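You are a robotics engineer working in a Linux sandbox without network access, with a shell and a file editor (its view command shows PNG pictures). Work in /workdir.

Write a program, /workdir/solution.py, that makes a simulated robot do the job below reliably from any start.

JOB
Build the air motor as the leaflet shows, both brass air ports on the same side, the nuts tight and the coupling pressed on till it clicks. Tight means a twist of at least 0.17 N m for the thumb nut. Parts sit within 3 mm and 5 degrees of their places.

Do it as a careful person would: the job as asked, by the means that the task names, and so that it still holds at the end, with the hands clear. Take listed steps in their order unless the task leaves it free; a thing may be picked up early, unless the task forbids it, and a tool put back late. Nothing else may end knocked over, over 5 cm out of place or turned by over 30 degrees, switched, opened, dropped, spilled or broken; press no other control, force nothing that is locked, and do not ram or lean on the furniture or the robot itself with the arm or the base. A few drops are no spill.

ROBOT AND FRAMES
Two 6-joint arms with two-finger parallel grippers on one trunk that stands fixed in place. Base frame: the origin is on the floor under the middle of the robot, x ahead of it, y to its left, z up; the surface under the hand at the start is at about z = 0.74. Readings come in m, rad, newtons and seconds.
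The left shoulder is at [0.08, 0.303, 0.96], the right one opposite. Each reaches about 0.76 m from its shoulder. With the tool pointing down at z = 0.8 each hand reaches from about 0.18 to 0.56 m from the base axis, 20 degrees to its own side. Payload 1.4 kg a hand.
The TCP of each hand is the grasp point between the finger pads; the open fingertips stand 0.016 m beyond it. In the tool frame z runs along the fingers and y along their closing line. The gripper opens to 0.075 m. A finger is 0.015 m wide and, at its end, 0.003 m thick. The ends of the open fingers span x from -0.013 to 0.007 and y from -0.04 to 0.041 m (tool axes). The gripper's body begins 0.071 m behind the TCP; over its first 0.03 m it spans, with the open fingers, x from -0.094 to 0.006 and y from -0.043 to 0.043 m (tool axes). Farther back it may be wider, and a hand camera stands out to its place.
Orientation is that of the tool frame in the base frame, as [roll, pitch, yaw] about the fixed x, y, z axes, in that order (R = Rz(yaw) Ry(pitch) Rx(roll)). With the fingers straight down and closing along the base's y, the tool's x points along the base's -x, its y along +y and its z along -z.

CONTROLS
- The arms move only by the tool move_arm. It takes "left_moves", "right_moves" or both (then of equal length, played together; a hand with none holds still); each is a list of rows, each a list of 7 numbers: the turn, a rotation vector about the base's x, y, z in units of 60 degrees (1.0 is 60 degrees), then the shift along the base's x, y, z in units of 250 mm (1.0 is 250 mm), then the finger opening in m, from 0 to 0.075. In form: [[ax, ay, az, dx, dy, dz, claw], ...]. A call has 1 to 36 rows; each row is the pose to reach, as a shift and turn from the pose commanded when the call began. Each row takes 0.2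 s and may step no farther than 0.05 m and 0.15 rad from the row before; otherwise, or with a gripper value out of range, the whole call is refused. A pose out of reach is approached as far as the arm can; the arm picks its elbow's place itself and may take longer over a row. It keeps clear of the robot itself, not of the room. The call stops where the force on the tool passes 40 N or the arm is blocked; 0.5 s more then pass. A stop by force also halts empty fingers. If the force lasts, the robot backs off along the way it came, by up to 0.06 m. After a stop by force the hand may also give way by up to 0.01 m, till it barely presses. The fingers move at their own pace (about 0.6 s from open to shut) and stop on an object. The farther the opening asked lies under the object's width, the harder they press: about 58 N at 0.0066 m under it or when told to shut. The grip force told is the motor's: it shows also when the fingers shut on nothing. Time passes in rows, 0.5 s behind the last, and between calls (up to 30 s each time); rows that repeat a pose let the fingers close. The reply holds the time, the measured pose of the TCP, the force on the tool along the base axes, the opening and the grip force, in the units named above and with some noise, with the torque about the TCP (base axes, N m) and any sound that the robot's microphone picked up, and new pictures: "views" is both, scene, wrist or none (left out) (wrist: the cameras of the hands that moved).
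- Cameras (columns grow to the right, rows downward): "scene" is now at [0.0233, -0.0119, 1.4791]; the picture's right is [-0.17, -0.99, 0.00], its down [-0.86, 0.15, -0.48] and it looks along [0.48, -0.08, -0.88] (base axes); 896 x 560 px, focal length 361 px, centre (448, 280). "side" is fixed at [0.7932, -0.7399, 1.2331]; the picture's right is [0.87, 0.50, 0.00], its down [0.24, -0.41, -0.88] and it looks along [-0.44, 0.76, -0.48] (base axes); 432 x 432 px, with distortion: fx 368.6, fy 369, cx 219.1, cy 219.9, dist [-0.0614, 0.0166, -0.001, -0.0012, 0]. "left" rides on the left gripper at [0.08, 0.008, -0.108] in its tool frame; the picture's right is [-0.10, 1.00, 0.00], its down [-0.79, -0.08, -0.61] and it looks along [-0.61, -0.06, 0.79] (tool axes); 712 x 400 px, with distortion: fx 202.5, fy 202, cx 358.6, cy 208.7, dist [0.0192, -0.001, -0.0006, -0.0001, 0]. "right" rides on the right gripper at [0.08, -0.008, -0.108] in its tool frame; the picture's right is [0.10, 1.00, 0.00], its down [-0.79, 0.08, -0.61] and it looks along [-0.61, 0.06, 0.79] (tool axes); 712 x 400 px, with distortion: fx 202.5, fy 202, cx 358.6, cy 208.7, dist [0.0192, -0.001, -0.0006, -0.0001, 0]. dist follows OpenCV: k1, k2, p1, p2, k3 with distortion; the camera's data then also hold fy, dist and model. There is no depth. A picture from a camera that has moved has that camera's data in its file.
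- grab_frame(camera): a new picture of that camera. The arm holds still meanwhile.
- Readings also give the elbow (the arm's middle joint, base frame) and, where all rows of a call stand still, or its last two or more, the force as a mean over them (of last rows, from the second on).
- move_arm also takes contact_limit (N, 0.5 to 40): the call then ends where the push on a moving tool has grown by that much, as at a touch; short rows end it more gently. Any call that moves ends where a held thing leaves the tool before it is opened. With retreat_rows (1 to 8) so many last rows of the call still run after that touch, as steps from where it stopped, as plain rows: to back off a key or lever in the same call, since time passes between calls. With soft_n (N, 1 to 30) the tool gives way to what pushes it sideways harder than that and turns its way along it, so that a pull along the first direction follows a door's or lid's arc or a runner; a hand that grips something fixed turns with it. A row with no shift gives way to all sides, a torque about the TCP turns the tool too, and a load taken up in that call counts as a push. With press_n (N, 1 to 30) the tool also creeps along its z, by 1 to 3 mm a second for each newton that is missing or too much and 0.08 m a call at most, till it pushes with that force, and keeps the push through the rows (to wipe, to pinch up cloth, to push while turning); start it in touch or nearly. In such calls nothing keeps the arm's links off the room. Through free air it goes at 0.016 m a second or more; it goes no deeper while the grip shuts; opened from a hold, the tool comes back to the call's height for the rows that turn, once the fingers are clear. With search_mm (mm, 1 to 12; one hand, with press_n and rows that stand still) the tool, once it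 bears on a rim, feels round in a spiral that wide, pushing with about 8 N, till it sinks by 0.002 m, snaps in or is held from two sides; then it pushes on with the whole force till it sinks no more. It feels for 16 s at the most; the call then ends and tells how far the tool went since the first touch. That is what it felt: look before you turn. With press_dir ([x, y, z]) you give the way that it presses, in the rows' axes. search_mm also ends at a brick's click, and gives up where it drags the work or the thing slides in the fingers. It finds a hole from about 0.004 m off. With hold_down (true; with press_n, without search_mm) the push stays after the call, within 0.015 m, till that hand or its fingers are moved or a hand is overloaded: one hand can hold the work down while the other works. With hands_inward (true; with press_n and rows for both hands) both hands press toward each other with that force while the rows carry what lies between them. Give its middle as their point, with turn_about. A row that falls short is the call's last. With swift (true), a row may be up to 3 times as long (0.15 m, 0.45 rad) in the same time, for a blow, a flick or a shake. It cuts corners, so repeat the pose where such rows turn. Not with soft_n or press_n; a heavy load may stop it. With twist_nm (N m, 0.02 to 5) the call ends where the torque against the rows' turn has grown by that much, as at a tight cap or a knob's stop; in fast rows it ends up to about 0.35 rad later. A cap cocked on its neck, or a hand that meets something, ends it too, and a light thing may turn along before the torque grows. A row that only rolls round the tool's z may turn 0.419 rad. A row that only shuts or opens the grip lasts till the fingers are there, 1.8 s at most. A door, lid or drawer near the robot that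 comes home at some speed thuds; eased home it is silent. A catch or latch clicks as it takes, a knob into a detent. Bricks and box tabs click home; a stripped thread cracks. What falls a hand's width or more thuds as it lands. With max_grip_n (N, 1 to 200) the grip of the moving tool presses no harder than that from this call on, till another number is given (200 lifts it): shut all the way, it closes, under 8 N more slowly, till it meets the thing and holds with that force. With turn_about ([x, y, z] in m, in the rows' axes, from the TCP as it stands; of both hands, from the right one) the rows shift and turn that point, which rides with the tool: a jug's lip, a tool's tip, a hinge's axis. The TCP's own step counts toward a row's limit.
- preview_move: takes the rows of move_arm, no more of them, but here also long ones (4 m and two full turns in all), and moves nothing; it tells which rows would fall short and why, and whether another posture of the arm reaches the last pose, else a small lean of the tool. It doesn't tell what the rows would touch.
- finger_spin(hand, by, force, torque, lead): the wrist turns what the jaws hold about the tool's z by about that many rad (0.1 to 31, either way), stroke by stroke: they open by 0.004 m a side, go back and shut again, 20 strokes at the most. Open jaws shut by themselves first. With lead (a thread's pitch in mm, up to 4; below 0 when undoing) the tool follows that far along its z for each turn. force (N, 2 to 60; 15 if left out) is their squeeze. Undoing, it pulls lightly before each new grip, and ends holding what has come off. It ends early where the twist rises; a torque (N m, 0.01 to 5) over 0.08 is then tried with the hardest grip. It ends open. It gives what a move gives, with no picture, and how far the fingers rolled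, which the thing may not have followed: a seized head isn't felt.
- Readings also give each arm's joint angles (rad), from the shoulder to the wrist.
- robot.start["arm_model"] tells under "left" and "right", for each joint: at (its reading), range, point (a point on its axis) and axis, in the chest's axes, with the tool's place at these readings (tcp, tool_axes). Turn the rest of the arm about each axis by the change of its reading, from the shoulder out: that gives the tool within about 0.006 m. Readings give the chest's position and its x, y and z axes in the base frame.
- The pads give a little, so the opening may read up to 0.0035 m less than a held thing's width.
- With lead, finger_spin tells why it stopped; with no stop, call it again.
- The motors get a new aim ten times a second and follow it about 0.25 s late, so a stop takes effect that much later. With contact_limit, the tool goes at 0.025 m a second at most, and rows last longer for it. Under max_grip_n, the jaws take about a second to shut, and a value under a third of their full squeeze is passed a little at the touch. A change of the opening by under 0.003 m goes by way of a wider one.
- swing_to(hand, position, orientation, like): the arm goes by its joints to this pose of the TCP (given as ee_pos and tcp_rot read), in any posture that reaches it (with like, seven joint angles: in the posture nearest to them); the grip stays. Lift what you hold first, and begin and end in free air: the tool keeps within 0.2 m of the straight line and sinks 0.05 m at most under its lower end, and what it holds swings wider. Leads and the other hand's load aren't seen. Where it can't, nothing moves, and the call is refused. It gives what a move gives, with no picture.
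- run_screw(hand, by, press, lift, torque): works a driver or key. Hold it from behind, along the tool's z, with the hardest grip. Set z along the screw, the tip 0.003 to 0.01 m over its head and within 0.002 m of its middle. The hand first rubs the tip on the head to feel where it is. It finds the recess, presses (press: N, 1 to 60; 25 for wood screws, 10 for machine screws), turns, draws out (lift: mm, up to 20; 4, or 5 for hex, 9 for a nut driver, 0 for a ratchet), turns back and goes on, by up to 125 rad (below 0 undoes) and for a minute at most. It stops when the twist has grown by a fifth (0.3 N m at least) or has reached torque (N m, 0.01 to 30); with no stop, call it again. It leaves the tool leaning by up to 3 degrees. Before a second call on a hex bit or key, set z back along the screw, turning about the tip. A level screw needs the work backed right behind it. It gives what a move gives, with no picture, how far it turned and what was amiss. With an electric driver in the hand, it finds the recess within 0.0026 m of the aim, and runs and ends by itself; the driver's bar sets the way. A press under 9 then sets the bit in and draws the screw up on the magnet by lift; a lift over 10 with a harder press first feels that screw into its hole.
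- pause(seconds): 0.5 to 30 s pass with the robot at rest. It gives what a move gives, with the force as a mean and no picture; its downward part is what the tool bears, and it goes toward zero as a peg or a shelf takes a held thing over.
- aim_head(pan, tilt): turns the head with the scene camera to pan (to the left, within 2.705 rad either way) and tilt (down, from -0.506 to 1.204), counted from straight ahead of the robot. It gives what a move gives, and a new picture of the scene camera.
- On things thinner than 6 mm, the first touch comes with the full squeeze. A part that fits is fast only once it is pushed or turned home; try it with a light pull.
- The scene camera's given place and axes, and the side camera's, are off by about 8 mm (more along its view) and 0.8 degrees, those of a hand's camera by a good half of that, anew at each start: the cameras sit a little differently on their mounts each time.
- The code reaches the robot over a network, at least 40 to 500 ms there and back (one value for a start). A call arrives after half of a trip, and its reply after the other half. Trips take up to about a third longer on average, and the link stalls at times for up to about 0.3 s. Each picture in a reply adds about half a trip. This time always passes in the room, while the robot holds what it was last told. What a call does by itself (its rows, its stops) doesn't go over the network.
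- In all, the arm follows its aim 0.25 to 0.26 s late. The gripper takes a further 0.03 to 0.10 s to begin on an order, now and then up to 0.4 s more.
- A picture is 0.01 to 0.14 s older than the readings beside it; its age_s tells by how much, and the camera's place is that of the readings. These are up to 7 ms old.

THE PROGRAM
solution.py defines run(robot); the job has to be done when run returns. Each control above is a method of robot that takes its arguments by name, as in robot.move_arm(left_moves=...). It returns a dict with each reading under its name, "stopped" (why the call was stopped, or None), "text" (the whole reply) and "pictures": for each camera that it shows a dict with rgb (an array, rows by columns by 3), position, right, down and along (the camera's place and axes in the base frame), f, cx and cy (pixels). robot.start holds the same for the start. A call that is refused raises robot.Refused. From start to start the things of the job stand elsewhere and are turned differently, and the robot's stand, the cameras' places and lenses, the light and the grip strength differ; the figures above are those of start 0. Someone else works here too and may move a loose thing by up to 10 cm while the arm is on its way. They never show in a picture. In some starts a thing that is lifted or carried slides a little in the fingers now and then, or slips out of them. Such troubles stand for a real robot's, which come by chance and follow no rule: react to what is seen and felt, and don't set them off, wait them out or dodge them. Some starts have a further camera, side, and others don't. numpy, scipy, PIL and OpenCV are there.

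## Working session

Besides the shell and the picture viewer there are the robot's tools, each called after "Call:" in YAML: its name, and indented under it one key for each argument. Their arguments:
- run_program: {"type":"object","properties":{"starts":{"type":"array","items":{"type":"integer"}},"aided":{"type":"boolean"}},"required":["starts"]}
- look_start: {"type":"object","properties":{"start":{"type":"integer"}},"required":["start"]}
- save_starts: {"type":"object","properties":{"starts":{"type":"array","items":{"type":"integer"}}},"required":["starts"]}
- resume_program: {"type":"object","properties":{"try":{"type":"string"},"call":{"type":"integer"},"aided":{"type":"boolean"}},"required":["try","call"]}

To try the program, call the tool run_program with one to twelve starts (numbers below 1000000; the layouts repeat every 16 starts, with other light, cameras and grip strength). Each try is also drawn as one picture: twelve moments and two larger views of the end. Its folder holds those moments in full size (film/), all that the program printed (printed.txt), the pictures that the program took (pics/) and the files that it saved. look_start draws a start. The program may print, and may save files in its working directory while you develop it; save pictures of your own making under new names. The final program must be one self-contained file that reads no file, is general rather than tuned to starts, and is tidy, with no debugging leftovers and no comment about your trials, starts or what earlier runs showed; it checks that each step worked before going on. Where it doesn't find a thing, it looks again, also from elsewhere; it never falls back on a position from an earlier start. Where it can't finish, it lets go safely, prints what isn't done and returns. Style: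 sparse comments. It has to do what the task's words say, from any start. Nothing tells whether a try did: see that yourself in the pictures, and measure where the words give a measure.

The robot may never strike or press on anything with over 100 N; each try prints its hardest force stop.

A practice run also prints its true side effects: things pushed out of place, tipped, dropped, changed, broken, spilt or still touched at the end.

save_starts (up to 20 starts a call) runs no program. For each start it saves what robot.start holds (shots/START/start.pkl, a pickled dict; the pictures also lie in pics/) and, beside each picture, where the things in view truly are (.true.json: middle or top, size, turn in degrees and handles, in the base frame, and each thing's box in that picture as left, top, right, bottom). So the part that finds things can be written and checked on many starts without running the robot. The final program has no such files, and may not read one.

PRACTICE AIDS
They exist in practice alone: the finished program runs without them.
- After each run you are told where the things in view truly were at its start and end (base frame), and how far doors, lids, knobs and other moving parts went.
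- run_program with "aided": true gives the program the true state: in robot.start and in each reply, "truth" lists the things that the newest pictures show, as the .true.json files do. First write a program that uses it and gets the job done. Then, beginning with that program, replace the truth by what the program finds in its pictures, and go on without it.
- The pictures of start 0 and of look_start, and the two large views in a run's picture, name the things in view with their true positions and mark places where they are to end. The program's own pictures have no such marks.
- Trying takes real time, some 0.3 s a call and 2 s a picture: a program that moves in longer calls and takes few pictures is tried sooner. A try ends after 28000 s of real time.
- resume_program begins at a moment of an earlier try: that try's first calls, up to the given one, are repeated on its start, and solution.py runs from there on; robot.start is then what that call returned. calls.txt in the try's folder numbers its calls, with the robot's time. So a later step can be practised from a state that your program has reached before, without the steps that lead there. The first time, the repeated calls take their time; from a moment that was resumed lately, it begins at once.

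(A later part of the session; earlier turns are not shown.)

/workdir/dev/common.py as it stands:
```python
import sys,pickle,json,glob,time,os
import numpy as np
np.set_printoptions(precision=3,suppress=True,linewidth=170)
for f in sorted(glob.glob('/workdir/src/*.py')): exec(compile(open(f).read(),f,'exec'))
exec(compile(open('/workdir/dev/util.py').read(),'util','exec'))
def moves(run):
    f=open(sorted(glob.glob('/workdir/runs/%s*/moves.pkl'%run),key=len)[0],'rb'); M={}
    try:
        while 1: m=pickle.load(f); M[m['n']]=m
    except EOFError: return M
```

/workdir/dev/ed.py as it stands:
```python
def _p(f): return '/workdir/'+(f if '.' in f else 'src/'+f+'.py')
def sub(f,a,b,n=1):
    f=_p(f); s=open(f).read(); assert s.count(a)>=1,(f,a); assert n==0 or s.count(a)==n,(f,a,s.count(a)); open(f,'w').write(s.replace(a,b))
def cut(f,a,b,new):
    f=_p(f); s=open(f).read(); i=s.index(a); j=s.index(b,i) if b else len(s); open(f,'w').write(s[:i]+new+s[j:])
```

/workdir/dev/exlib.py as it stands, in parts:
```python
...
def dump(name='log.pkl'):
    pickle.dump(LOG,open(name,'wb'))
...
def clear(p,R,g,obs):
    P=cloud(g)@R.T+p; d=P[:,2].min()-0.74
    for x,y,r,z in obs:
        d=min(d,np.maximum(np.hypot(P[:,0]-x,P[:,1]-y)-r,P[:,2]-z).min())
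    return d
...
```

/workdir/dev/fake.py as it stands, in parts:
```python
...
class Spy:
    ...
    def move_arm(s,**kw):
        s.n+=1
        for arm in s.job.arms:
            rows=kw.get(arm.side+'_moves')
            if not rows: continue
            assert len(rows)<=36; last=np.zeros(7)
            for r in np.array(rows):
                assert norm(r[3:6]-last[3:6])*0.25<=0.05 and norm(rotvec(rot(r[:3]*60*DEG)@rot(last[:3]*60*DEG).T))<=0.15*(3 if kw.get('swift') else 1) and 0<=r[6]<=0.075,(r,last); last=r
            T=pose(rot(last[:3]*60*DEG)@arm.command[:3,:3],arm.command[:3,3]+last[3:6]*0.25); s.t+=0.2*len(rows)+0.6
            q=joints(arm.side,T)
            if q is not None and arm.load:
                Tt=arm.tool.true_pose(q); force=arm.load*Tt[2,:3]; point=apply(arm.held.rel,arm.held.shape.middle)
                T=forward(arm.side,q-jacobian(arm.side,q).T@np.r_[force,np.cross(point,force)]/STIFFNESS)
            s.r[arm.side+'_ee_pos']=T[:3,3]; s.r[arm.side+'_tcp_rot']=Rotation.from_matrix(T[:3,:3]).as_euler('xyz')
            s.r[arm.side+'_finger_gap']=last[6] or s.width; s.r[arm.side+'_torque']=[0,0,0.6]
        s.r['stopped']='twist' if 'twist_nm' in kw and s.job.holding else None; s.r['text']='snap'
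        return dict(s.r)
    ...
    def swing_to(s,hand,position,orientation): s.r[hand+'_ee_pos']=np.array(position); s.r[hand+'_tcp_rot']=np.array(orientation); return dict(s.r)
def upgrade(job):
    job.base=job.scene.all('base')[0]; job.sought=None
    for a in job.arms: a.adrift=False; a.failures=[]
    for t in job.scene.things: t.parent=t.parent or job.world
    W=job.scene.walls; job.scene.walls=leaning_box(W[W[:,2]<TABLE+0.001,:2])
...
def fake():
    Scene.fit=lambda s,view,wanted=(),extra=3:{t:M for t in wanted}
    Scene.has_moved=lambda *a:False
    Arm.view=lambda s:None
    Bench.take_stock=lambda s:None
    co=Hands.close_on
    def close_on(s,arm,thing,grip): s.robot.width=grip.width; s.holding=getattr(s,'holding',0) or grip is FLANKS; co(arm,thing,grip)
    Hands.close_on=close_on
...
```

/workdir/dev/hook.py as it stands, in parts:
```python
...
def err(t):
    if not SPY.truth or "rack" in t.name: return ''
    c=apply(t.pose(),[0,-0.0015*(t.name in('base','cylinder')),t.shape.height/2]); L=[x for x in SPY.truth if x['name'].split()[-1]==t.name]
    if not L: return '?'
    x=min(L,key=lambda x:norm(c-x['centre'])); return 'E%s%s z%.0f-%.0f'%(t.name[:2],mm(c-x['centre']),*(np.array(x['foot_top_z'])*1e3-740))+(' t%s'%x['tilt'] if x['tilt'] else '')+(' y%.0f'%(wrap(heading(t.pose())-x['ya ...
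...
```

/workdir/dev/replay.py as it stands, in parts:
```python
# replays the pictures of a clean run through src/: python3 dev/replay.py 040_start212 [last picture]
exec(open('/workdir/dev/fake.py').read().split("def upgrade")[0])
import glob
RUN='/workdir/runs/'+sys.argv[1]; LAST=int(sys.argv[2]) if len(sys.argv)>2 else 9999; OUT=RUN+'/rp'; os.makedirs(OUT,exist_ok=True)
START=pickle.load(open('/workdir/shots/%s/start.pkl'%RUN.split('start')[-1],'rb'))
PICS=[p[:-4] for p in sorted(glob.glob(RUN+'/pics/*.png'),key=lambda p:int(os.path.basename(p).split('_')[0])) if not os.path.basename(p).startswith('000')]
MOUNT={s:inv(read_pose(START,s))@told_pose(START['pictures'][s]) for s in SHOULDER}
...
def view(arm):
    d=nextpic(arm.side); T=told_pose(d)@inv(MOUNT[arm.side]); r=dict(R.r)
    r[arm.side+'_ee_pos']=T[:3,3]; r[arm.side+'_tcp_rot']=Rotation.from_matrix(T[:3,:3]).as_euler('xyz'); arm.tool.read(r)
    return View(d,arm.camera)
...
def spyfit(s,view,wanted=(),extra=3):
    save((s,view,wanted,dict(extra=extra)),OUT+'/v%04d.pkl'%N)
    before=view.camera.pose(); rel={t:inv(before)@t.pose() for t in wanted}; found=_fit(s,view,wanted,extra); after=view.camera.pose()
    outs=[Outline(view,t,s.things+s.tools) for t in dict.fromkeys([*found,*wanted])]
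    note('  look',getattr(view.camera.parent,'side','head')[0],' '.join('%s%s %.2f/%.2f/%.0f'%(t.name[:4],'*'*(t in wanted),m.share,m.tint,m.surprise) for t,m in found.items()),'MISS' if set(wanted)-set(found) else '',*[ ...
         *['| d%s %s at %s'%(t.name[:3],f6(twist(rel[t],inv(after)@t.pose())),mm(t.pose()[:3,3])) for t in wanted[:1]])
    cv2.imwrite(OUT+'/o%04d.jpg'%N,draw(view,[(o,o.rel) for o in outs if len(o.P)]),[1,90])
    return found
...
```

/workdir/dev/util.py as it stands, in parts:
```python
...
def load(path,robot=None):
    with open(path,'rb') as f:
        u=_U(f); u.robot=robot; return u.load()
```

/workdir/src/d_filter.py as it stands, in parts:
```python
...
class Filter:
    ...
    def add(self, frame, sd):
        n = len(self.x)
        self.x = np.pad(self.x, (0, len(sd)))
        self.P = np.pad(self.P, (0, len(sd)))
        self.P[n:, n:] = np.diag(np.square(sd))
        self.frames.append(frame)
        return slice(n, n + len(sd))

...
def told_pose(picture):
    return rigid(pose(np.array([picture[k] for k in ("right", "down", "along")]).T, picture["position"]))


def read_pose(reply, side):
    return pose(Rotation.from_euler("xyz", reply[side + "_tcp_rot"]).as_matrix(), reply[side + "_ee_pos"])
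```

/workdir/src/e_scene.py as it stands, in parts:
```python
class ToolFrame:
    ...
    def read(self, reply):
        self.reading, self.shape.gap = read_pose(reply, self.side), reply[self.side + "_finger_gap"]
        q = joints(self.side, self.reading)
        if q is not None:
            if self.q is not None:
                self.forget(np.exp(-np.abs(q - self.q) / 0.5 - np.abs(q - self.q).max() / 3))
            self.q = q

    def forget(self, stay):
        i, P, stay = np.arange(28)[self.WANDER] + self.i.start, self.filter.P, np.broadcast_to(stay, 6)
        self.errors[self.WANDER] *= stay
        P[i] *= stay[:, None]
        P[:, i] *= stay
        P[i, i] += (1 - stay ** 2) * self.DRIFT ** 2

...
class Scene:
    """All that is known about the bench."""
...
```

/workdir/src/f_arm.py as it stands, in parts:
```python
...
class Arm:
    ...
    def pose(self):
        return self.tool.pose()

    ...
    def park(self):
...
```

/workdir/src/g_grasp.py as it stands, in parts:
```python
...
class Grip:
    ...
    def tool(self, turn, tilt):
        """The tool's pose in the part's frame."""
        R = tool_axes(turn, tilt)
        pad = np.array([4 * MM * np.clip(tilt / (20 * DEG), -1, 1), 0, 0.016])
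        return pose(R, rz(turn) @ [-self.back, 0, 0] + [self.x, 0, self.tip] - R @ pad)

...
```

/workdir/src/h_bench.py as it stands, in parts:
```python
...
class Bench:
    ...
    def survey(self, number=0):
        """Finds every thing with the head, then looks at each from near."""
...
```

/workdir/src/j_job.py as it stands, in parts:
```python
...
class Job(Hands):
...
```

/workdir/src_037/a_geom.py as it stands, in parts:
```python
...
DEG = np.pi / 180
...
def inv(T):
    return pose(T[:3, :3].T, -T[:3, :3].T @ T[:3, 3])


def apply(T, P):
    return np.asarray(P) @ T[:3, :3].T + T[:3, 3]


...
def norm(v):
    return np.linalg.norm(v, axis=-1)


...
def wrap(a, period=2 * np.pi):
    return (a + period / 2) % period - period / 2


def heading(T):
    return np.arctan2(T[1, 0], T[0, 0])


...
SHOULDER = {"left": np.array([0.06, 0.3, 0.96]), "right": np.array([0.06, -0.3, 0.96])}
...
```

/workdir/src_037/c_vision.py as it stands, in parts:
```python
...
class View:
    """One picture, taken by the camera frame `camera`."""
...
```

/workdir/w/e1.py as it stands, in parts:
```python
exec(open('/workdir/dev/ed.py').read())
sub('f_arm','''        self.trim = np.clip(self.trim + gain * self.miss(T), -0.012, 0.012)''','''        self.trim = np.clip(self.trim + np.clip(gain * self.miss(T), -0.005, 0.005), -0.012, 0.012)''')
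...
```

Call:
save_starts:
  starts: [45,46,49,50,51,52,53,54,55,56,57,58,59,63,64,65,66,67,71,74]

```text
shots/45: start.pkl, pics/000_scene.true.json, pics/000_right.true.json, pics/000_left.true.json, pics/000_side.true.json
shots/46: start.pkl, pics/000_scene.true.json, pics/000_right.true.json, pics/000_left.true.json, pics/000_side.true.json
shots/49: start.pkl, pics/000_scene.true.json, pics/000_right.true.json, pics/000_left.true.json, pics/000_side.true.json
shots/50: start.pkl, pics/000_scene.true.json, pics/000_right.true.json, pics/000_left.true.json, pics/000_side.true.json
shots/51: start.pkl, pics/000_scene.true.json, pics/000_right.true.json, pics/000_left.true.json, pics/000_side.true.json
shots/52: start.pkl, pics/000_scene.true.json, pics/000_right.true.json, pics/000_left.true.json, pics/000_side.true.json
shots/53: start.pkl, pics/000_scene.true.json, pics/000_right.true.json, pics/000_left.true.json, pics/000_side.true.json
shots/54: start.pkl, pics/000_scene.true.json, pics/000_right.true.json, pics/000_left.true.json, pics/000_side.true.json
shots/55: start.pkl, pics/000_scene.true.json, pics/000_right.true.json, pics/000_left.true.json, pics/000_side.true.json
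shots/56: start.pkl, pics/000_scene.true.json, pics/000_right.true.json, pics/000_left.true.json, pics/000_side.true.json
shots/57: start.pkl, pics/000_scene.true.json, pics/000_right.true.json, pics/000_left.true.json, pics/000_side.true.json
shots/58: start.pkl, pics/000_scene.true.json, pics/000_right.true.json, pics/000_left.true.json, pics/000_side.true.json
shots/59: start.pkl, pics/000_scene.true.json, pics/000_right.true.json, pics/000_left.true.json, pics/000_side.true.json
shots/63: start.pkl, pics/000_scene.true.json, pics/000_right.true.json, pics/000_left.true.json, pics/000_side.true.json
shots/64: start.pkl, pics/000_scene.true.json, pics/000_right.true.json, pics/000_left.true.json, pics/000_side.true.json
shots/65: start.pkl, pics/000_scene.true.json, pics/000_right.true.json, pics/000_left.true.json, pics/000_side.true.json
shots/66: start.pkl, pics/000_scene.true.json, pics/000_right.true.json, pics/000_left.true.json, pics/000_side.true.json
shots/67: start.pkl, pics/000_scene.true.json, pics/000_right.true.json, pics/000_left.true.json, pics/000_side.true.json
shots/71: start.pkl, pics/000_scene.true.json, pics/000_right.true.json, pics/000_left.true.json, pics/000_side.true.json
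shots/74: start.pkl, pics/000_scene.true.json, pics/000_right.true.json, pics/000_left.true.json, pics/000_side.true.json
```

Call:
save_starts:
  starts: [76,77]

```text
shots/76: start.pkl, pics/000_scene.true.json, pics/000_right.true.json, pics/000_left.true.json, pics/000_side.true.json
shots/77: start.pkl, pics/000_scene.true.json, pics/000_right.true.json, pics/000_left.true.json, pics/000_side.true.json
```

```bash
cd /workdir && cat > dev/t_survey.py <<'EOF'
# passive replay of recorded surveys: python3 dev/t_survey.py [-v] RUN ...
exec(open('/workdir/dev/fake.py').read().split("def upgrade")[0])
V='-v' in sys.argv; EV=[]; SH=[]
def note(*w):
    EV.append(' '.join(map(str,w)))
    if V: print('   ',EV[-1][:230])
def rd(p): d=json.load(open(p+'.json')); d['rgb']=cv2.imread(p+'.png')[...,::-1].copy(); return d
_fit=Scene.fit
def spyfit(s,view,wanted=(),extra=3):
    found=_fit(s,view,wanted,extra); side=getattr(view.camera.parent,'side','head')[0]
    note('look',side,' '.join('%s%s %.2f/%.2f/%.0f'%(t.name[:4],'*'*(t in wanted),m.share,m.tint,m.surprise) for t,m in found.items()),'MISS' if set(wanted)-set(found) else '',*[t.name for t in wanted if t not in found])
    if side=='h' and not hasattr(s,'hy'): s.hy={t.name:heading(t.pose()) for t in s.things}
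    if side!='h': SH.extend((t.name,t in wanted,m.share) for t,m in found.items())
    return found
Scene.fit=spyfit
def one(run):
    EV.clear(); n=run.split('start')[-1]; START=pickle.load(open('shots/%s/start.pkl'%n,'rb'))
    TR=[t for c in('scene','side','left','right') for f in glob.glob('shots/%s/pics/000_%s.true.json'%(n,c)) for t in json.load(open(f))['things']]
    P=[p[:-4] for p in sorted(glob.glob('runs/'+run+'/pics/*.png'),key=lambda p:int(os.path.basename(p).split('_')[0])) if not os.path.basename(p).startswith('000')]
    k=next(i for i,p in enumerate(P) if not p.endswith('scene')); heads=P[:k]; P=P[k:]; k=next((i for i,p in enumerate(P) if p.endswith('scene')),14); P=P[:k]
    MOUNT={s:inv(read_pose(START,s))@told_pose(START['pictures'][s]) for s in SHOULDER}
    R=Spy(); R.start=START; R.r={k:v for k,v in START.items() if k.startswith(('left_','right_'))}
    job=Job(R); R.job=job; job.holding=False; hi=[0]
    def aim_head(**kw): hi[0]+=1; return {'pictures':{'scene':rd(heads[hi[0]-1 if hi[0]<=len(heads) else 0])}}
    R.aim_head=aim_head; used=set(); INFO={p:(p.split('_')[-1],told_pose(json.load(open(p+'.json')))) for p in P}
    def peek(point,turn=0.0):
        def cost(p):
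            C=apply(inv(INFO[p][1]),point); return norm(C)+0.5*max(0,abs(C[0]/C[2])-0.15)+9*(C[2]<0)+0.1*(p in used)+0.002*P.index(p)
        p=min(P,key=cost)
        if p in used or cost(p)>0.36: note('NOPIC')
        used.add(p); arm=job.left if INFO[p][0]=='left' else job.right; T=INFO[p][1]@inv(MOUNT[arm.side]); r=dict(R.r)
        r[arm.side+'_ee_pos']=T[:3,3]; r[arm.side+'_tcp_rot']=Rotation.from_matrix(T[:3,:3]).as_euler('xyz'); r[arm.side+'_finger_gap']=0.06; arm.tool.read(r); arm.tool.forget(0.5)
        arm.view=lambda:View(rd(p),arm.camera); return arm
    job.peek=peek
    for a in job.arms: a.park=lambda:0
    t0=time.time(); res='ok'
    try: job.survey(0)
    except Trouble as e: res='TROUBLE %s'%e
    E=[];Y={};HY={};Z=[]
    for t in job.scene.things:
        L=[x for x in TR if x['name'].split()[-1]==t.name and 'rack' not in t.name]
        if not L: continue
        c=apply(t.pose(),[0,-0.0015*(t.name in('base','cylinder')),t.shape.height/2]); x=min(L,key=lambda x:norm(c-x['centre']))
        if norm(c-x['centre'])>0.035: continue
        E.append((c-x['centre'],t.name))
        if t.name in('base','cylinder','plate'):
            Y[t.name]=wrap(heading(t.pose())-x['yaw']*DEG,t.shape.period if t.name=='plate' else 2*np.pi)/DEG; HY[t.name]=wrap(job.scene.hy.get(t.name,x['yaw']*DEG)-x['yaw']*DEG,np.pi)/DEG
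    D=np.array([e for e,_ in E]); D[:,:2]-=np.median(D[:,:2],0); i=norm(D).argmax()
    print('%-13s %s %2.0fs worst %s %.1f rms %.1f headyaw %s yaw %s'%(run,res,time.time()-t0,E[i][1][:4],norm(D[i])*1e3,np.sqrt((norm(D)**2).mean())*1e3,np.round(list(HY.values())).astype(int),np.round(list(Y.values())).astype(int)),
          'bz',[round(float(l.split()[3].strip('],'))-740) for l in EV if l.startswith('  bearing')],
          *['%s:%d'%(k,c) for k in('FOUND','MISS','NOPIC') for c in [sum(k in l for l in EV)] if c],flush=True)
for run in sys.argv[1:]:
    if run!='-v': one(run)
pickle.dump(SH,open('/tmp/sh_%d.pkl'%os.getpid(),'wb'))
EOF
ls -d runs/033_start* runs/03[789]_start* runs/04[04]_start* | sed 's/runs\///' > w/surveys.txt; wc -l w/surveys.txt
cat > dev/par.sh <<'EOF'
#!/bin/bash
# par.sh script listfile out
export OMP_NUM_THREADS=1 OPENBLAS_NUM_THREADS=1
python3 $1 $(awk 'NR%2' $2) > $3.1 2>&1 & python3 $1 $(awk 'NR%2==0' $2) > $3.2 2>&1; wait; cat $3.1 $3.2 | sort > $3
EOF
chmod +x dev/par.sh; rm -f /tmp/sh_*.pkl; timeout 570 dev/par.sh dev/t_survey.py w/surveys.txt w/sv0.txt; cat w/sv0.txt.1 w/sv0.txt.2 | sort
```

```text
59 w/surveys.txt
033_start16   ok 19s worst roto 2.9 rms 1.7 headyaw [0 0 0] yaw [0 0 1] bz [25, 25] MISS:2
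033_start18   ok 19s worst vane 1.9 rms 1.3 headyaw [10 -1  0] yaw [1 0 0] bz [26, 28] MISS:1
033_start19   ok 16s worst roto 2.3 rms 1.5 headyaw [0 0 0] yaw [0 0 0] bz [24, 22] MISS:1
033_start20   TROUBLE the bearing is not to be seen 15s worst bear 22.5 rms 6.5 headyaw [ 0  0 -1] yaw [0 0 0] bz [] MISS:4 NOPIC:1
033_start21   ok 19s worst cyli 4.2 rms 2.7 headyaw [ 0  0 -1] yaw [-1  0 -1] bz [26, 16] MISS:2
033_start23   ok 17s worst coup 2.1 rms 1.1 headyaw [-1 -1 -1] yaw [0 0 0] bz [26, 17] MISS:1
033_start26   ok 17s worst nut 4.9 rms 2.5 headyaw [ 0 -1 -1] yaw [ 0 -1 -1] bz [26, 15] MISS:1
033_start27   ok 22s worst bear 12.7 rms 3.9 headyaw [0 1 0] yaw [-1  0  0] bz [27, 18] FOUND:1 MISS:3
033_start30   ok 16s worst vane 1.0 rms 0.7 headyaw [0 0 0] yaw [ 0  0 -1] bz [26, 26] MISS:2 NOPIC:1
033_start31   ok 15s worst cyli 1.8 rms 1.3 headyaw [1 0 0] yaw [1 0 0] bz [25, 21] MISS:1
037_start32   ok 23s worst roto 1.8 rms 1.1 headyaw [-1  0  0] yaw [0 0 0] bz [25, 25] FOUND:1 MISS:2
037_start33   ok 19s worst bear 4.4 rms 2.4 headyaw [0 1 1] yaw [0 0 0] bz [28, 22] NOPIC:9
037_start34   ok 19s worst nut 2.1 rms 1.2 headyaw [2 0 1] yaw [ 0 -1  0] bz [26, 26] FOUND:1 MISS:2 NOPIC:1
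037_start36   ok 19s worst coup 3.0 rms 1.7 headyaw [1 1 0] yaw [ 0  0 -1] bz [26, 25] MISS:1 NOPIC:1
037_start38   ok 17s worst base 4.3 rms 2.3 headyaw [0 0 1] yaw [0 1 0] bz [26, 16] MISS:1
037_start40   ok 18s worst base 2.4 rms 1.2 headyaw [ 0 -1  0] yaw [0 0 0] bz [26, 26] MISS:1
037_start41   TROUBLE the bearing is not to be seen 22s worst bear 3.6 rms 1.8 headyaw [ 0 -1  0] yaw [0 0 0] bz [26] MISS:3
037_start42   ok 18s worst nut 1.5 rms 0.8 headyaw [1 0 0] yaw [1 0 0] bz [26, 15] MISS:1
037_start43   ok 19s worst coup 2.7 rms 1.4 headyaw [-1  0 -1] yaw [-1  0  0] bz [16, 16] MISS:1
037_start44   ok 20s worst vane 2.5 rms 1.8 headyaw [-1  0 -1] yaw [-1  0 -1] bz [25, 25] MISS:1
037_start45   TROUBLE the bearing is not to be seen 19s worst bear 4.6 rms 1.7 headyaw [0 0 0] yaw [0 0 0] bz [21] MISS:2
037_start46   ok 17s worst vane 2.8 rms 1.6 headyaw [1 0 0] yaw [0 0 0] bz [25, 26] MISS:1 NOPIC:1
038_start49   ok 21s worst plat 2.6 rms 1.2 headyaw [0 0 1] yaw [0 0 1] bz [27, 22] MISS:1
038_start50   ok 20s worst nut 2.6 rms 1.5 headyaw [1 0 0] yaw [1 0 0] bz [26, 26]
038_start51   ok 20s worst plat 2.3 rms 1.5 headyaw [0 0 0] yaw [0 0 0] bz [27, 21]
038_start52   TROUBLE the cylinder is not to be seen 15s worst bear 9.6 rms 3.9 headyaw [ 0  0 -1] yaw [ 0  0 -1] bz [] MISS:3
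038_start53   ok 18s worst bear 2.7 rms 1.2 headyaw [0 0 0] yaw [0 0 0] bz [27, 14] MISS:1
038_start54   ok 19s worst base 3.8 rms 2.3 headyaw [1 1 1] yaw [0 1 0] bz [26, 15] MISS:2
038_start55   ok 21s worst coup 2.0 rms 1.0 headyaw [0 0 0] yaw [0 0 0] bz [26, 15]
038_start56   ok 21s worst base 1.7 rms 0.9 headyaw [ 0 -1  0] yaw [ 0 -1  0] bz [25, 26] MISS:2
038_start57   ok 22s worst bear 2.3 rms 1.0 headyaw [1 1 1] yaw [1 1 1] bz [26, 15]
038_start58   TROUBLE the plate is not to be seen 13s worst bear 20.5 rms 6.1 headyaw [ 0 -1  0] yaw [ 0 -1 -1] bz [] MISS:3
038_start59   ok 22s worst bear 3.4 rms 1.7 headyaw [ 0  1 -1] yaw [-1  0  0] bz [15, 17] MISS:2
038_start63   ok 20s worst roto 1.3 rms 0.9 headyaw [1 0 0] yaw [1 0 0] bz [25, 21]
039_start53   ok 20s worst bear 2.8 rms 1.6 headyaw [0 0 0] yaw [0 0 0] bz [26, 14] MISS:1
039_start54   ok 19s worst base 3.5 rms 2.1 headyaw [1 1 1] yaw [0 1 0] bz [25, 16] MISS:2
039_start56   ok 21s worst base 2.2 rms 1.1 headyaw [0 0 0] yaw [0 0 1] bz [26, 26]
039_start59   ok 25s worst coup 2.1 rms 0.9 headyaw [0 2 0] yaw [0 0 0] bz [15, 16] MISS:2 NOPIC:1
039_start64   ok 18s worst roto 1.8 rms 1.0 headyaw [-1  0  0] yaw [0 0 0] bz [25, 26] MISS:1
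039_start65   ok 20s worst bear 1.7 rms 1.0 headyaw [1 1 1] yaw [0 0 1] bz [26, 22] MISS:1
039_start66   ok 19s worst cyli 2.6 rms 1.2 headyaw [ 1 -1  0] yaw [ 0 -1 -1] bz [26, 26] MISS:1
039_start67   ok 19s worst roto 1.9 rms 1.2 headyaw [1 1 0] yaw [0 1 0] bz [26, 22]
039_start71   ok 17s worst coup 2.0 rms 1.1 headyaw [-1 -1  0] yaw [-1  0  0] bz [25, 16] MISS:1 NOPIC:1
039_start74   ok 18s worst nut 4.5 rms 2.4 headyaw [-1 -1 -1] yaw [ 0 -1 -1] bz [26, 16] MISS:1
039_start76   ok 20s worst roto 1.8 rms 1.1 headyaw [0 1 0] yaw [-1  0  0] bz [25, 25] MISS:1
039_start77   ok 15s worst coup 1.7 rms 1.1 headyaw [-1 -1 -2] yaw [0 0 0] bz [23, 17] MISS:2 NOPIC:1
040_start208  ok 19s worst roto 2.3 rms 1.2 headyaw [-1  0  0] yaw [0 0 0] bz [26, 25] MISS:1
040_start209  ok 20s worst plat 3.5 rms 1.9 headyaw [0 0 3] yaw [0 0 0] bz [26, 22] MISS:1
040_start210  ok 19s worst vane 1.6 rms 1.0 headyaw [ 0 -1  0] yaw [0 0 0] bz [26, 26] MISS:1
040_start211  ok 22s worst roto 5.5 rms 3.2 headyaw [-1 -1 -1] yaw [ 0  0 -1] bz [26, 22] MISS:1 NOPIC:1
040_start212  ok 27s worst nut 19.8 rms 6.1 headyaw [ 0 13  0] yaw [0 7 0] bz [26, 26] FOUND:4 MISS:7 NOPIC:2
040_start213  ok 16s worst coup 1.7 rms 1.2 headyaw [0 0 0] yaw [0 0 0] bz [26, 16] MISS:1
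040_start214  ok 22s worst base 2.3 rms 1.5 headyaw [0 0 0] yaw [0 0 0] bz [26, 16] MISS:1
040_start215  ok 20s worst coup 3.3 rms 1.9 headyaw [-1  0  0] yaw [-1 -1  0] bz [26, 16] MISS:1
040_start216  ok 21s worst base 2.4 rms 1.5 headyaw [ 0 -1  0] yaw [ 0 -1  0] bz [24, 25] MISS:2 NOPIC:1
040_start217  ok 26s worst bear 1.8 rms 0.9 headyaw [1 2 1] yaw [1 1 1] bz [25, 14] MISS:1
040_start219  TROUBLE the bearing rack is not to be seen 20s worst bear 9.6 rms 3.1 headyaw [0 0 1] yaw [-1  0  0] bz [] MISS:4
```

```bash
cd /workdir && export OMP_NUM_THREADS=1 OPENBLAS_NUM_THREADS=1; (python3 dev/t_survey.py -v 040_start208 040_start219 038_start52 > /tmp/a.txt 2>&1 & python3 dev/t_survey.py -v 037_start41 033_start27 > /tmp/b.txt 2>&1; wait); cat /tmp/a.txt /tmp/b.txt | cut -c1-200
```

```text
    look h plat* 0.88/0.86/1 cyli* 0.93/0.73/0 bear* 0.74/0.60/0 base* 0.80/0.67/0 coup* 0.88/0.40/0 nut* 0.84/0.57/0 nut* 0.78/0.55/0 roto* 0.75/0.38/0 vane* 0.82/0.21/0 bear* 0.95/0.56/0 MISS bearin
    look r cyli* 0.82/0.75/1 bear 0.88/0.47/1 nut 0.90/0.86/1 bear 0.81/0.37/1 
    look r plat* 0.84/0.92/0 base 0.82/0.48/2 coup 0.87/0.62/2 cyli 0.94/0.88/1 nut 0.90/0.70/1 vane 0.95/0.08/1 
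    look r nut 0.88/0.87/0 nut* 0.88/0.86/0 
    look r cyli 0.85/0.94/1 bear 0.89/0.41/1 roto 0.78/0.37/1 nut 0.84/0.75/3 nut 0.87/0.76/0 vane* 0.81/0.34/7 
    look r vane* 0.91/0.67/0 vane* 0.93/0.61/0 vane* 0.96/0.61/0 vane* 0.96/0.60/0 
    look r cyli 0.91/0.84/1 base* 0.83/0.63/2 bear 0.78/0.32/0 coup 0.86/0.62/0 nut 0.84/0.66/1 
      FLIP base -29.29860464429186
    look l cyli 0.94/0.90/2 bear 0.70/0.47/2 roto 0.75/0.32/3 nut 0.88/0.71/1 bear* 0.78/0.45/4 
    look l bear* 0.80/0.45/0 
    look l roto* 0.56/0.26/1 
    look l roto* 0.74/0.26/1 
    look l cyli 0.92/0.91/2 bear 0.69/0.48/1 bear 0.59/0.64/7 roto 0.86/0.32/1 coup 0.89/0.69/1 
    look l bear* 0.76/0.50/0 
    look l bear 0.78/0.47/1 bear 0.65/0.44/2 roto 0.83/0.28/1 bear 0.79/0.32/2 
    look l bear* 0.79/0.47/0 
      bearing [523.2, 96.1, 765.9] yaw -0.0 lean 5.5
    look l bear 0.48/0.44/1 bear 0.61/0.42/2 roto 0.87/0.30/0 bear 0.80/0.18/1 
    look l bear* 0.76/0.45/1 
    look l cyli 0.95/0.90/1 bear 0.80/0.54/1 bear 0.71/0.48/3 roto 0.88/0.32/0 nut 0.88/0.71/0 
    look l bear* 0.79/0.54/0 
      bearing [522.9, 145.3, 765.1] yaw -0.1 lean 6.1
040_start208  ok 19s worst roto 2.3 rms 1.2 headyaw [-1  0  0] yaw [0 0 0] bz [26, 25] MISS:1
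    look h cyli* 0.86/0.70/0 base* 0.84/0.75/0 bear* 0.86/0.54/0 nut* 0.81/0.63/0 coup* 0.83/0.43/0 nut* 0.80/0.63/0 roto* 0.78/0.42/0 vane* 0.80/0.25/0 bear* 0.87/0.58/0 plat* 0.91/0.81/0 MISS bearin
    look l bear 0.64/0.66/5 bear 0.65/0.62/4 coup 0.83/0.65/2 bear 0.73/0.11/7 MISS cylinder
    look l cyli* 0.81/0.75/36 bear 0.68/0.46/5 base 0.85/0.44/1 nut 0.83/0.76/4 nut 0.86/0.64/0 bear 0.67/0.48/5 
    look r nut* 0.94/0.86/2 plat 0.93/0.83/0 base 0.82/0.51/4 vane 0.92/0.19/4 vane 0.94/0.60/0 vane 0.93/0.58/0 
    look r plat* 0.88/0.94/2 
    look r plat 0.90/0.95/1 bear 0.65/0.30/5 nut 0.89/0.84/38 roto 0.87/0.27/10 cyli 0.95/0.94/16 vane* 0.80/0.40/6 
    look r vane* 0.94/0.70/0 vane* 0.96/0.67/0 vane* 0.98/0.65/0 vane* 0.98/0.66/0 
    look r plat 0.94/0.92/0 cyli 0.89/0.88/0 base* 0.89/0.62/2 bear 0.66/0.29/0 coup 0.90/0.63/4 vane 0.86/0.22/1 
      FLIP base -67.64940895806319
    look l bear 0.47/0.47/5 nut 0.84/0.87/21 roto* 0.70/0.52/3 plat 0.82/0.76/6 base 0.89/0.44/0 vane 0.66/0.31/1 
    look l roto* 0.71/0.52/0 
    look l cyli 0.78/0.92/14 bear 0.47/0.51/7 plat 0.81/0.80/5 nut 0.89/0.83/3 roto 0.77/0.37/2 MISS bearing rack
    look l cyli 0.79/0.93/3 bear 0.52/0.52/4 plat 0.82/0.81/2 nut 0.87/0.84/1 roto 0.75/0.38/1 MISS bearing rack
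040_start219  TROUBLE the bearing rack is not to be seen 20s worst bear 9.6 rms 3.1 headyaw [0 0 1] yaw [-1  0  0] bz [] MISS:4
    look h cyli* 0.96/0.66/0 plat* 0.90/0.88/0 base* 0.90/0.68/0 nut* 0.90/0.70/0 coup* 0.91/0.56/0 nut* 0.85/0.76/0 roto* 0.89/0.27/0 vane* 0.81/0.37/0 MISS bearing bearing bearing rack
    look l  MISS cylinder
    look l  MISS cylinder
038_start52   TROUBLE the cylinder is not to be seen 14s worst bear 9.6 rms 3.9 headyaw [ 0  0 -1] yaw [ 0  0 -1] bz [] MISS:3
    look h cyli* 0.94/0.70/0 plat* 0.88/0.91/0 bear* 0.88/0.54/0 bear* 0.85/0.56/0 base* 0.84/0.62/0 nut* 0.81/0.71/0 coup* 0.90/0.42/0 nut* 0.84/0.66/0 roto* 0.86/0.53/0 vane* 0.81/0.22/0 bear* 0.91/
    look r cyli* 0.93/0.87/4 nut 0.93/0.72/0 coup 0.89/0.63/1 base 0.84/0.43/1 bear 0.74/0.09/1 bear 0.80/0.24/1 
    look r plat* 0.85/0.94/1 base 0.87/0.50/2 vane 0.88/0.30/1 vane 0.96/0.60/0 vane 0.93/0.68/0 vane 0.96/0.51/0 
    look r base 0.90/0.56/1 roto 0.84/0.34/1 vane* 0.76/0.24/3 vane 0.87/0.68/0 vane 0.97/0.61/0 vane 0.92/0.62/0 
    look r vane* 0.87/0.69/0 vane* 0.97/0.61/0 vane* 0.92/0.61/0 vane* 0.84/0.68/0 
    look r nut* 0.85/0.82/0 coup 0.88/0.61/0 bear 0.76/0.18/1 bear 0.80/0.35/0 bear 0.90/0.39/0 
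    look r base* 0.76/0.53/1 vane 0.86/0.41/4 vane 0.95/0.74/0 vane 0.95/0.81/1 vane 0.93/0.72/0 vane 0.93/0.87/1 
    look r base 0.81/0.54/1 nut* 0.90/0.86/1 bear 0.92/0.40/1 coup 0.92/0.67/0 roto 0.85/0.34/1 bear 0.76/0.19/1 
    look l roto* 0.64/0.46/1 base 0.84/0.63/2 plat 0.89/0.85/2 vane 0.83/0.32/2 vane 0.90/0.55/1 vane 0.80/0.51/0 
    look l roto* 0.65/0.46/0 
    look l plat 0.85/0.75/1 nut 0.87/0.85/1 MISS bearing rack
    look l bear 0.74/0.44/2 bear 0.48/0.44/3 nut 0.88/0.83/1 base 0.81/0.62/1 plat 0.91/0.86/0 bear* 0.85/0.33/4 
    look l bear* 0.84/0.33/1 
    look l plat 0.89/0.79/0 bear 0.58/0.40/0 bear 0.49/0.43/0 nut 0.89/0.83/0 roto 0.80/0.47/1 
    look l bear* 0.59/0.40/0 
    look l plat 0.89/0.78/0 bear 0.63/0.40/0 bear 0.50/0.43/0 nut 0.87/0.83/0 roto 0.79/0.45/0 
    look l bear* 0.64/0.40/0 
      bearing [522.9, 37.3, 766.5] yaw -0.0 lean 0.7
    look l plat 0.88/0.75/0 nut 0.86/0.85/0 roto 0.71/0.40/1 
    look l  MISS bearing
    look l plat 0.87/0.74/0 nut 0.87/0.86/1 roto 0.74/0.45/1 
    look l  MISS bearing
037_start41   TROUBLE the bearing is not to be seen 23s worst bear 3.6 rms 1.8 headyaw [ 0 -1  0] yaw [0 0 0] bz [26] MISS:3
    look h cyli* 0.92/0.73/1 bear* 0.91/0.55/0 plat* 0.89/0.88/0 base* 0.81/0.76/0 nut* 0.89/0.72/0 coup* 0.88/0.51/0 nut* 0.84/0.69/0 vane* 0.80/0.31/0 bear* 0.89/0.58/2 MISS bearing
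    look h cyli 0.87/0.72/8 plat 0.87/0.90/1 bear 0.90/0.60/1 roto* 0.81/0.49/0 
    look l cyli* 0.80/0.86/1 bear 0.79/0.45/1 bear 0.84/0.51/1 base 0.85/0.42/0 nut 0.84/0.79/0 roto 0.81/0.44/1 
    look r nut* 0.91/0.87/1 plat 0.92/0.86/0 vane 0.92/0.27/1 vane 0.95/0.64/0 vane 0.94/0.62/0 vane 0.94/0.57/0 
    look r plat* 0.87/0.95/2 
    look r plat 0.89/0.95/0 nut 0.90/0.88/1 roto 0.80/0.34/1 bear 0.73/0.26/2 vane* 0.82/0.24/3 vane 0.91/0.68/0 
    look r vane* 0.92/0.69/0 vane* 0.90/0.65/0 vane* 0.97/0.66/1 vane* 0.97/0.66/1 
    look r base* 0.73/0.44/3 nut 0.85/0.91/1 nut 0.91/0.79/4 
    look r base* 0.72/0.49/1 nut 0.86/0.90/1 nut 0.93/0.78/1 
    look r nut 0.88/0.89/0 nut 0.94/0.78/1 MISS base
      FLIP base -19.137958432556548
    look l cyli 0.86/0.92/0 bear 0.67/0.50/4 bear 0.79/0.56/1 bear* 0.71/0.62/3 
    look l bear* 0.73/0.62/0 
    look l cyli 0.90/0.93/2 coup* 0.85/0.66/1 bear 0.77/0.38/0 bear 0.79/0.35/1 roto 0.70/0.36/0 bear 0.87/0.26/2 
    look l cyli 0.87/0.92/0 bear 0.69/0.50/0 bear 0.81/0.58/1 bear 0.87/0.65/1 
    look l bear* 0.79/0.58/0 
    look l cyli 0.88/0.92/1 bear 0.74/0.50/0 
    look l  MISS bearing
      FOUND bearing [528.7, 164.4, 755.7] yaw -0.0 lean 27.0 -> [532.0, 148.1, 760.1] yaw 0.1 lean 27.0 0.96
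    look l bear* 0.68/0.65/2 
    look l bear 0.84/0.48/2 coup 0.86/0.67/1 roto 0.59/0.55/1 bear 0.80/0.21/1 
    look l bear* 0.44/0.51/17 
      bearing [526.2, 156.5, 767.2] yaw -1.7 lean 26.2
    look l bear 0.71/0.48/0 plat 0.86/0.82/0 nut 0.84/0.87/0 roto 0.79/0.36/1 
    look l bear* 0.71/0.48/0 
    look l cyli 0.88/0.92/0 bear 0.70/0.51/0 roto 0.63/0.22/3 
    look l bear* 0.75/0.50/1 
      bearing [524.8, 216.2, 757.6] yaw 0.0 lean 2.4
033_start27   ok 25s worst bear 12.7 rms 3.9 headyaw [0 1 0] yaw [-1  0  0] bz [27, 18] FOUND:1 MISS:3
```

```bash
cd /workdir && python3 - <<'EOF'
exec(open('/workdir/dev/ed.py').read())
sub('dev/t_survey.py',"    for a in job.arms: a.park=lambda:0\n","""    def park(a):
        r=dict(R.r); r[a.side+'_ee_pos']=a.home[:3,3]; r[a.side+'_tcp_rot']=Rotation.from_matrix(a.home[:3,:3]).as_euler('xyz'); a.tool.read(r)
    for a in job.arms: a.park=lambda a=a:park(a)
""")
sub('dev/t_survey.py',"arm.tool.read(r); arm.tool.forget(0.5)","arm.tool.read(r); arm.tool.forget(0.5); park(arm.other)")
EOF
rm -f /tmp/sh_*.pkl; (dev/par.sh dev/t_survey.py w/surveys.txt w/sv0.txt > /dev/null 2>&1 &) ; sleep 575; cat w/sv0.txt.1 w/sv0.txt.2 | sort | wc -l
```

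```text
51
```

```bash
cd /workdir && sleep 30; cat w/sv0.txt.1 w/sv0.txt.2 | sort | awk '/TROUBLE|FOUND|MISS|NOPIC/ || $6>3.5'; python3 - <<'EOF'
import pickle,glob,numpy as np,collections
S=[x for f in glob.glob('/tmp/sh_*.pkl') for x in pickle.load(open(f,'rb'))]
D=collections.defaultdict(list)
for n,w,s in S: D[n,w].append(s)
for k in sorted(D): print(k,len(D[k]),np.round(np.quantile(D[k],[0,.01,.03,.1,.25,.5,.9]),2))
EOF
```

```text
033_start16   ok 21s worst roto 2.9 rms 1.7 headyaw [0 0 0] yaw [0 0 1] bz [25, 25] MISS:2
033_start19   ok 19s worst roto 2.4 rms 1.5 headyaw [0 0 0] yaw [0 0 0] bz [24, 22] MISS:1
033_start20   TROUBLE the bearing is not to be seen 17s worst bear 22.2 rms 6.4 headyaw [ 0  0 -1] yaw [0 0 0] bz [] MISS:4 NOPIC:1
033_start21   ok 22s worst cyli 3.5 rms 2.2 headyaw [ 0  0 -1] yaw [-1  0 -1] bz [26, 16] MISS:1
033_start23   ok 19s worst coup 2.0 rms 1.0 headyaw [-1 -1 -1] yaw [0 0 0] bz [26, 17] MISS:1
033_start26   ok 20s worst nut 4.8 rms 2.5 headyaw [ 0 -1 -1] yaw [ 0 -1 -1] bz [26, 15]
033_start27   ok 25s worst bear 12.8 rms 4.0 headyaw [0 1 1] yaw [-1  0  0] bz [27, 18] FOUND:1 MISS:3
033_start30   ok 18s worst roto 1.0 rms 0.7 headyaw [ 0  0 -1] yaw [ 0  0 -1] bz [26, 26] MISS:1 NOPIC:1
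033_start31   ok 17s worst bear 22.2 rms 6.2 headyaw [1 0 0] yaw [1 0 0] bz [25, 6] MISS:2
037_start32   ok 23s worst roto 3.3 rms 1.7 headyaw [-1  0  0] yaw [0 1 1] bz [26, 26] FOUND:1 MISS:2
037_start33   ok 21s worst bear 4.4 rms 2.4 headyaw [0 1 1] yaw [0 0 0] bz [28, 22] NOPIC:9
037_start34   ok 18s worst nut 1.9 rms 1.1 headyaw [0 0 1] yaw [0 0 0] bz [26, 26] MISS:1
037_start36   ok 22s worst coup 2.8 rms 1.6 headyaw [1 1 0] yaw [0 0 0] bz [25, 25] MISS:1 NOPIC:1
037_start38   ok 19s worst base 4.0 rms 2.2 headyaw [0 0 1] yaw [0 0 0] bz [26, 16] MISS:1
037_start41   TROUBLE the bearing is not to be seen 23s worst bear 3.6 rms 1.7 headyaw [ 0 -1  0] yaw [0 0 0] bz [26] MISS:3
037_start43   ok 23s worst coup 2.5 rms 1.3 headyaw [-1 -1 -1] yaw [-1  0  0] bz [16, 16] MISS:1
037_start44   ok 22s worst roto 2.2 rms 1.6 headyaw [-1  0 -1] yaw [-1  0 -1] bz [25, 26] MISS:1
037_start45   TROUBLE the bearing is not to be seen 27s worst bear 4.6 rms 1.7 headyaw [0 0 0] yaw [0 0 0] bz [21] MISS:2
037_start46   ok 24s worst vane 3.4 rms 1.9 headyaw [1 0 0] yaw [0 0 0] bz [26, 26] MISS:1 NOPIC:1
038_start52   TROUBLE the cylinder is not to be seen 18s worst bear 7.8 rms 3.2 headyaw [ 0  0 -1] yaw [ 0  0 -1] bz [] MISS:2
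038_start53   ok 24s worst bear 7.6 rms 2.2 headyaw [0 0 0] yaw [0 0 0] bz [11, 13] MISS:1
038_start54   ok 22s worst base 3.8 rms 2.3 headyaw [1 1 1] yaw [0 1 0] bz [25, 15] MISS:2
038_start56   ok 24s worst base 1.7 rms 0.9 headyaw [ 0 -1  0] yaw [ 0 -1  0] bz [25, 26] MISS:2
038_start58   TROUBLE the plate is not to be seen 17s worst bear 20.2 rms 6.0 headyaw [ 0 -1  0] yaw [ 0 -1 -1] bz [] MISS:3 NOPIC:1
038_start59   ok 23s worst coup 3.4 rms 1.6 headyaw [0 0 0] yaw [-1  0  0] bz [14, 17] MISS:2
039_start54   ok 20s worst base 3.6 rms 2.1 headyaw [1 1 1] yaw [0 1 0] bz [25, 16] MISS:2
039_start59   ok 23s worst coup 2.0 rms 0.9 headyaw [0 0 0] yaw [0 0 0] bz [15, 16] MISS:2 NOPIC:1
039_start64   ok 20s worst roto 1.8 rms 1.0 headyaw [-1  0  0] yaw [0 0 0] bz [25, 26] MISS:1
039_start71   ok 25s worst coup 2.0 rms 1.1 headyaw [-1 -1  0] yaw [-1 -1  0] bz [25, 16] MISS:1 NOPIC:1
039_start74   ok 21s worst nut 4.5 rms 2.4 headyaw [-1 -1 -1] yaw [ 0 -1 -1] bz [26, 16]
039_start76   ok 22s worst roto 1.7 rms 1.0 headyaw [0 1 0] yaw [0 0 0] bz [26, 25] MISS:1
039_start77   ok 26s worst roto 2.1 rms 1.3 headyaw [-1 -1 -1] yaw [0 0 0] bz [22, 16] MISS:2 NOPIC:1
040_start208  ok 18s worst roto 2.2 rms 1.2 headyaw [-1  0  0] yaw [0 0 0] bz [26, 25] MISS:1
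040_start209  ok 21s worst bear 9.9 rms 3.3 headyaw [0 0 0] yaw [0 0 0] bz [25, 15]
040_start210  ok 20s worst cyli 1.6 rms 1.0 headyaw [ 0 -1  0] yaw [0 0 0] bz [26, 26] MISS:1
040_start211  ok 22s worst roto 5.5 rms 3.1 headyaw [-1 -1 -1] yaw [ 0  0 -1] bz [26, 22] MISS:1 NOPIC:1
040_start212  ok 24s worst coup 2.4 rms 1.5 headyaw [ 0 13  0] yaw [ 0 12  0] bz [26, 26] MISS:2 NOPIC:1
040_start214  ok 19s worst base 2.3 rms 1.5 headyaw [0 0 0] yaw [0 0 0] bz [26, 16] MISS:1
040_start215  ok 19s worst coup 3.4 rms 1.9 headyaw [-1  0  0] yaw [-1 -1  0] bz [26, 16] MISS:1
```

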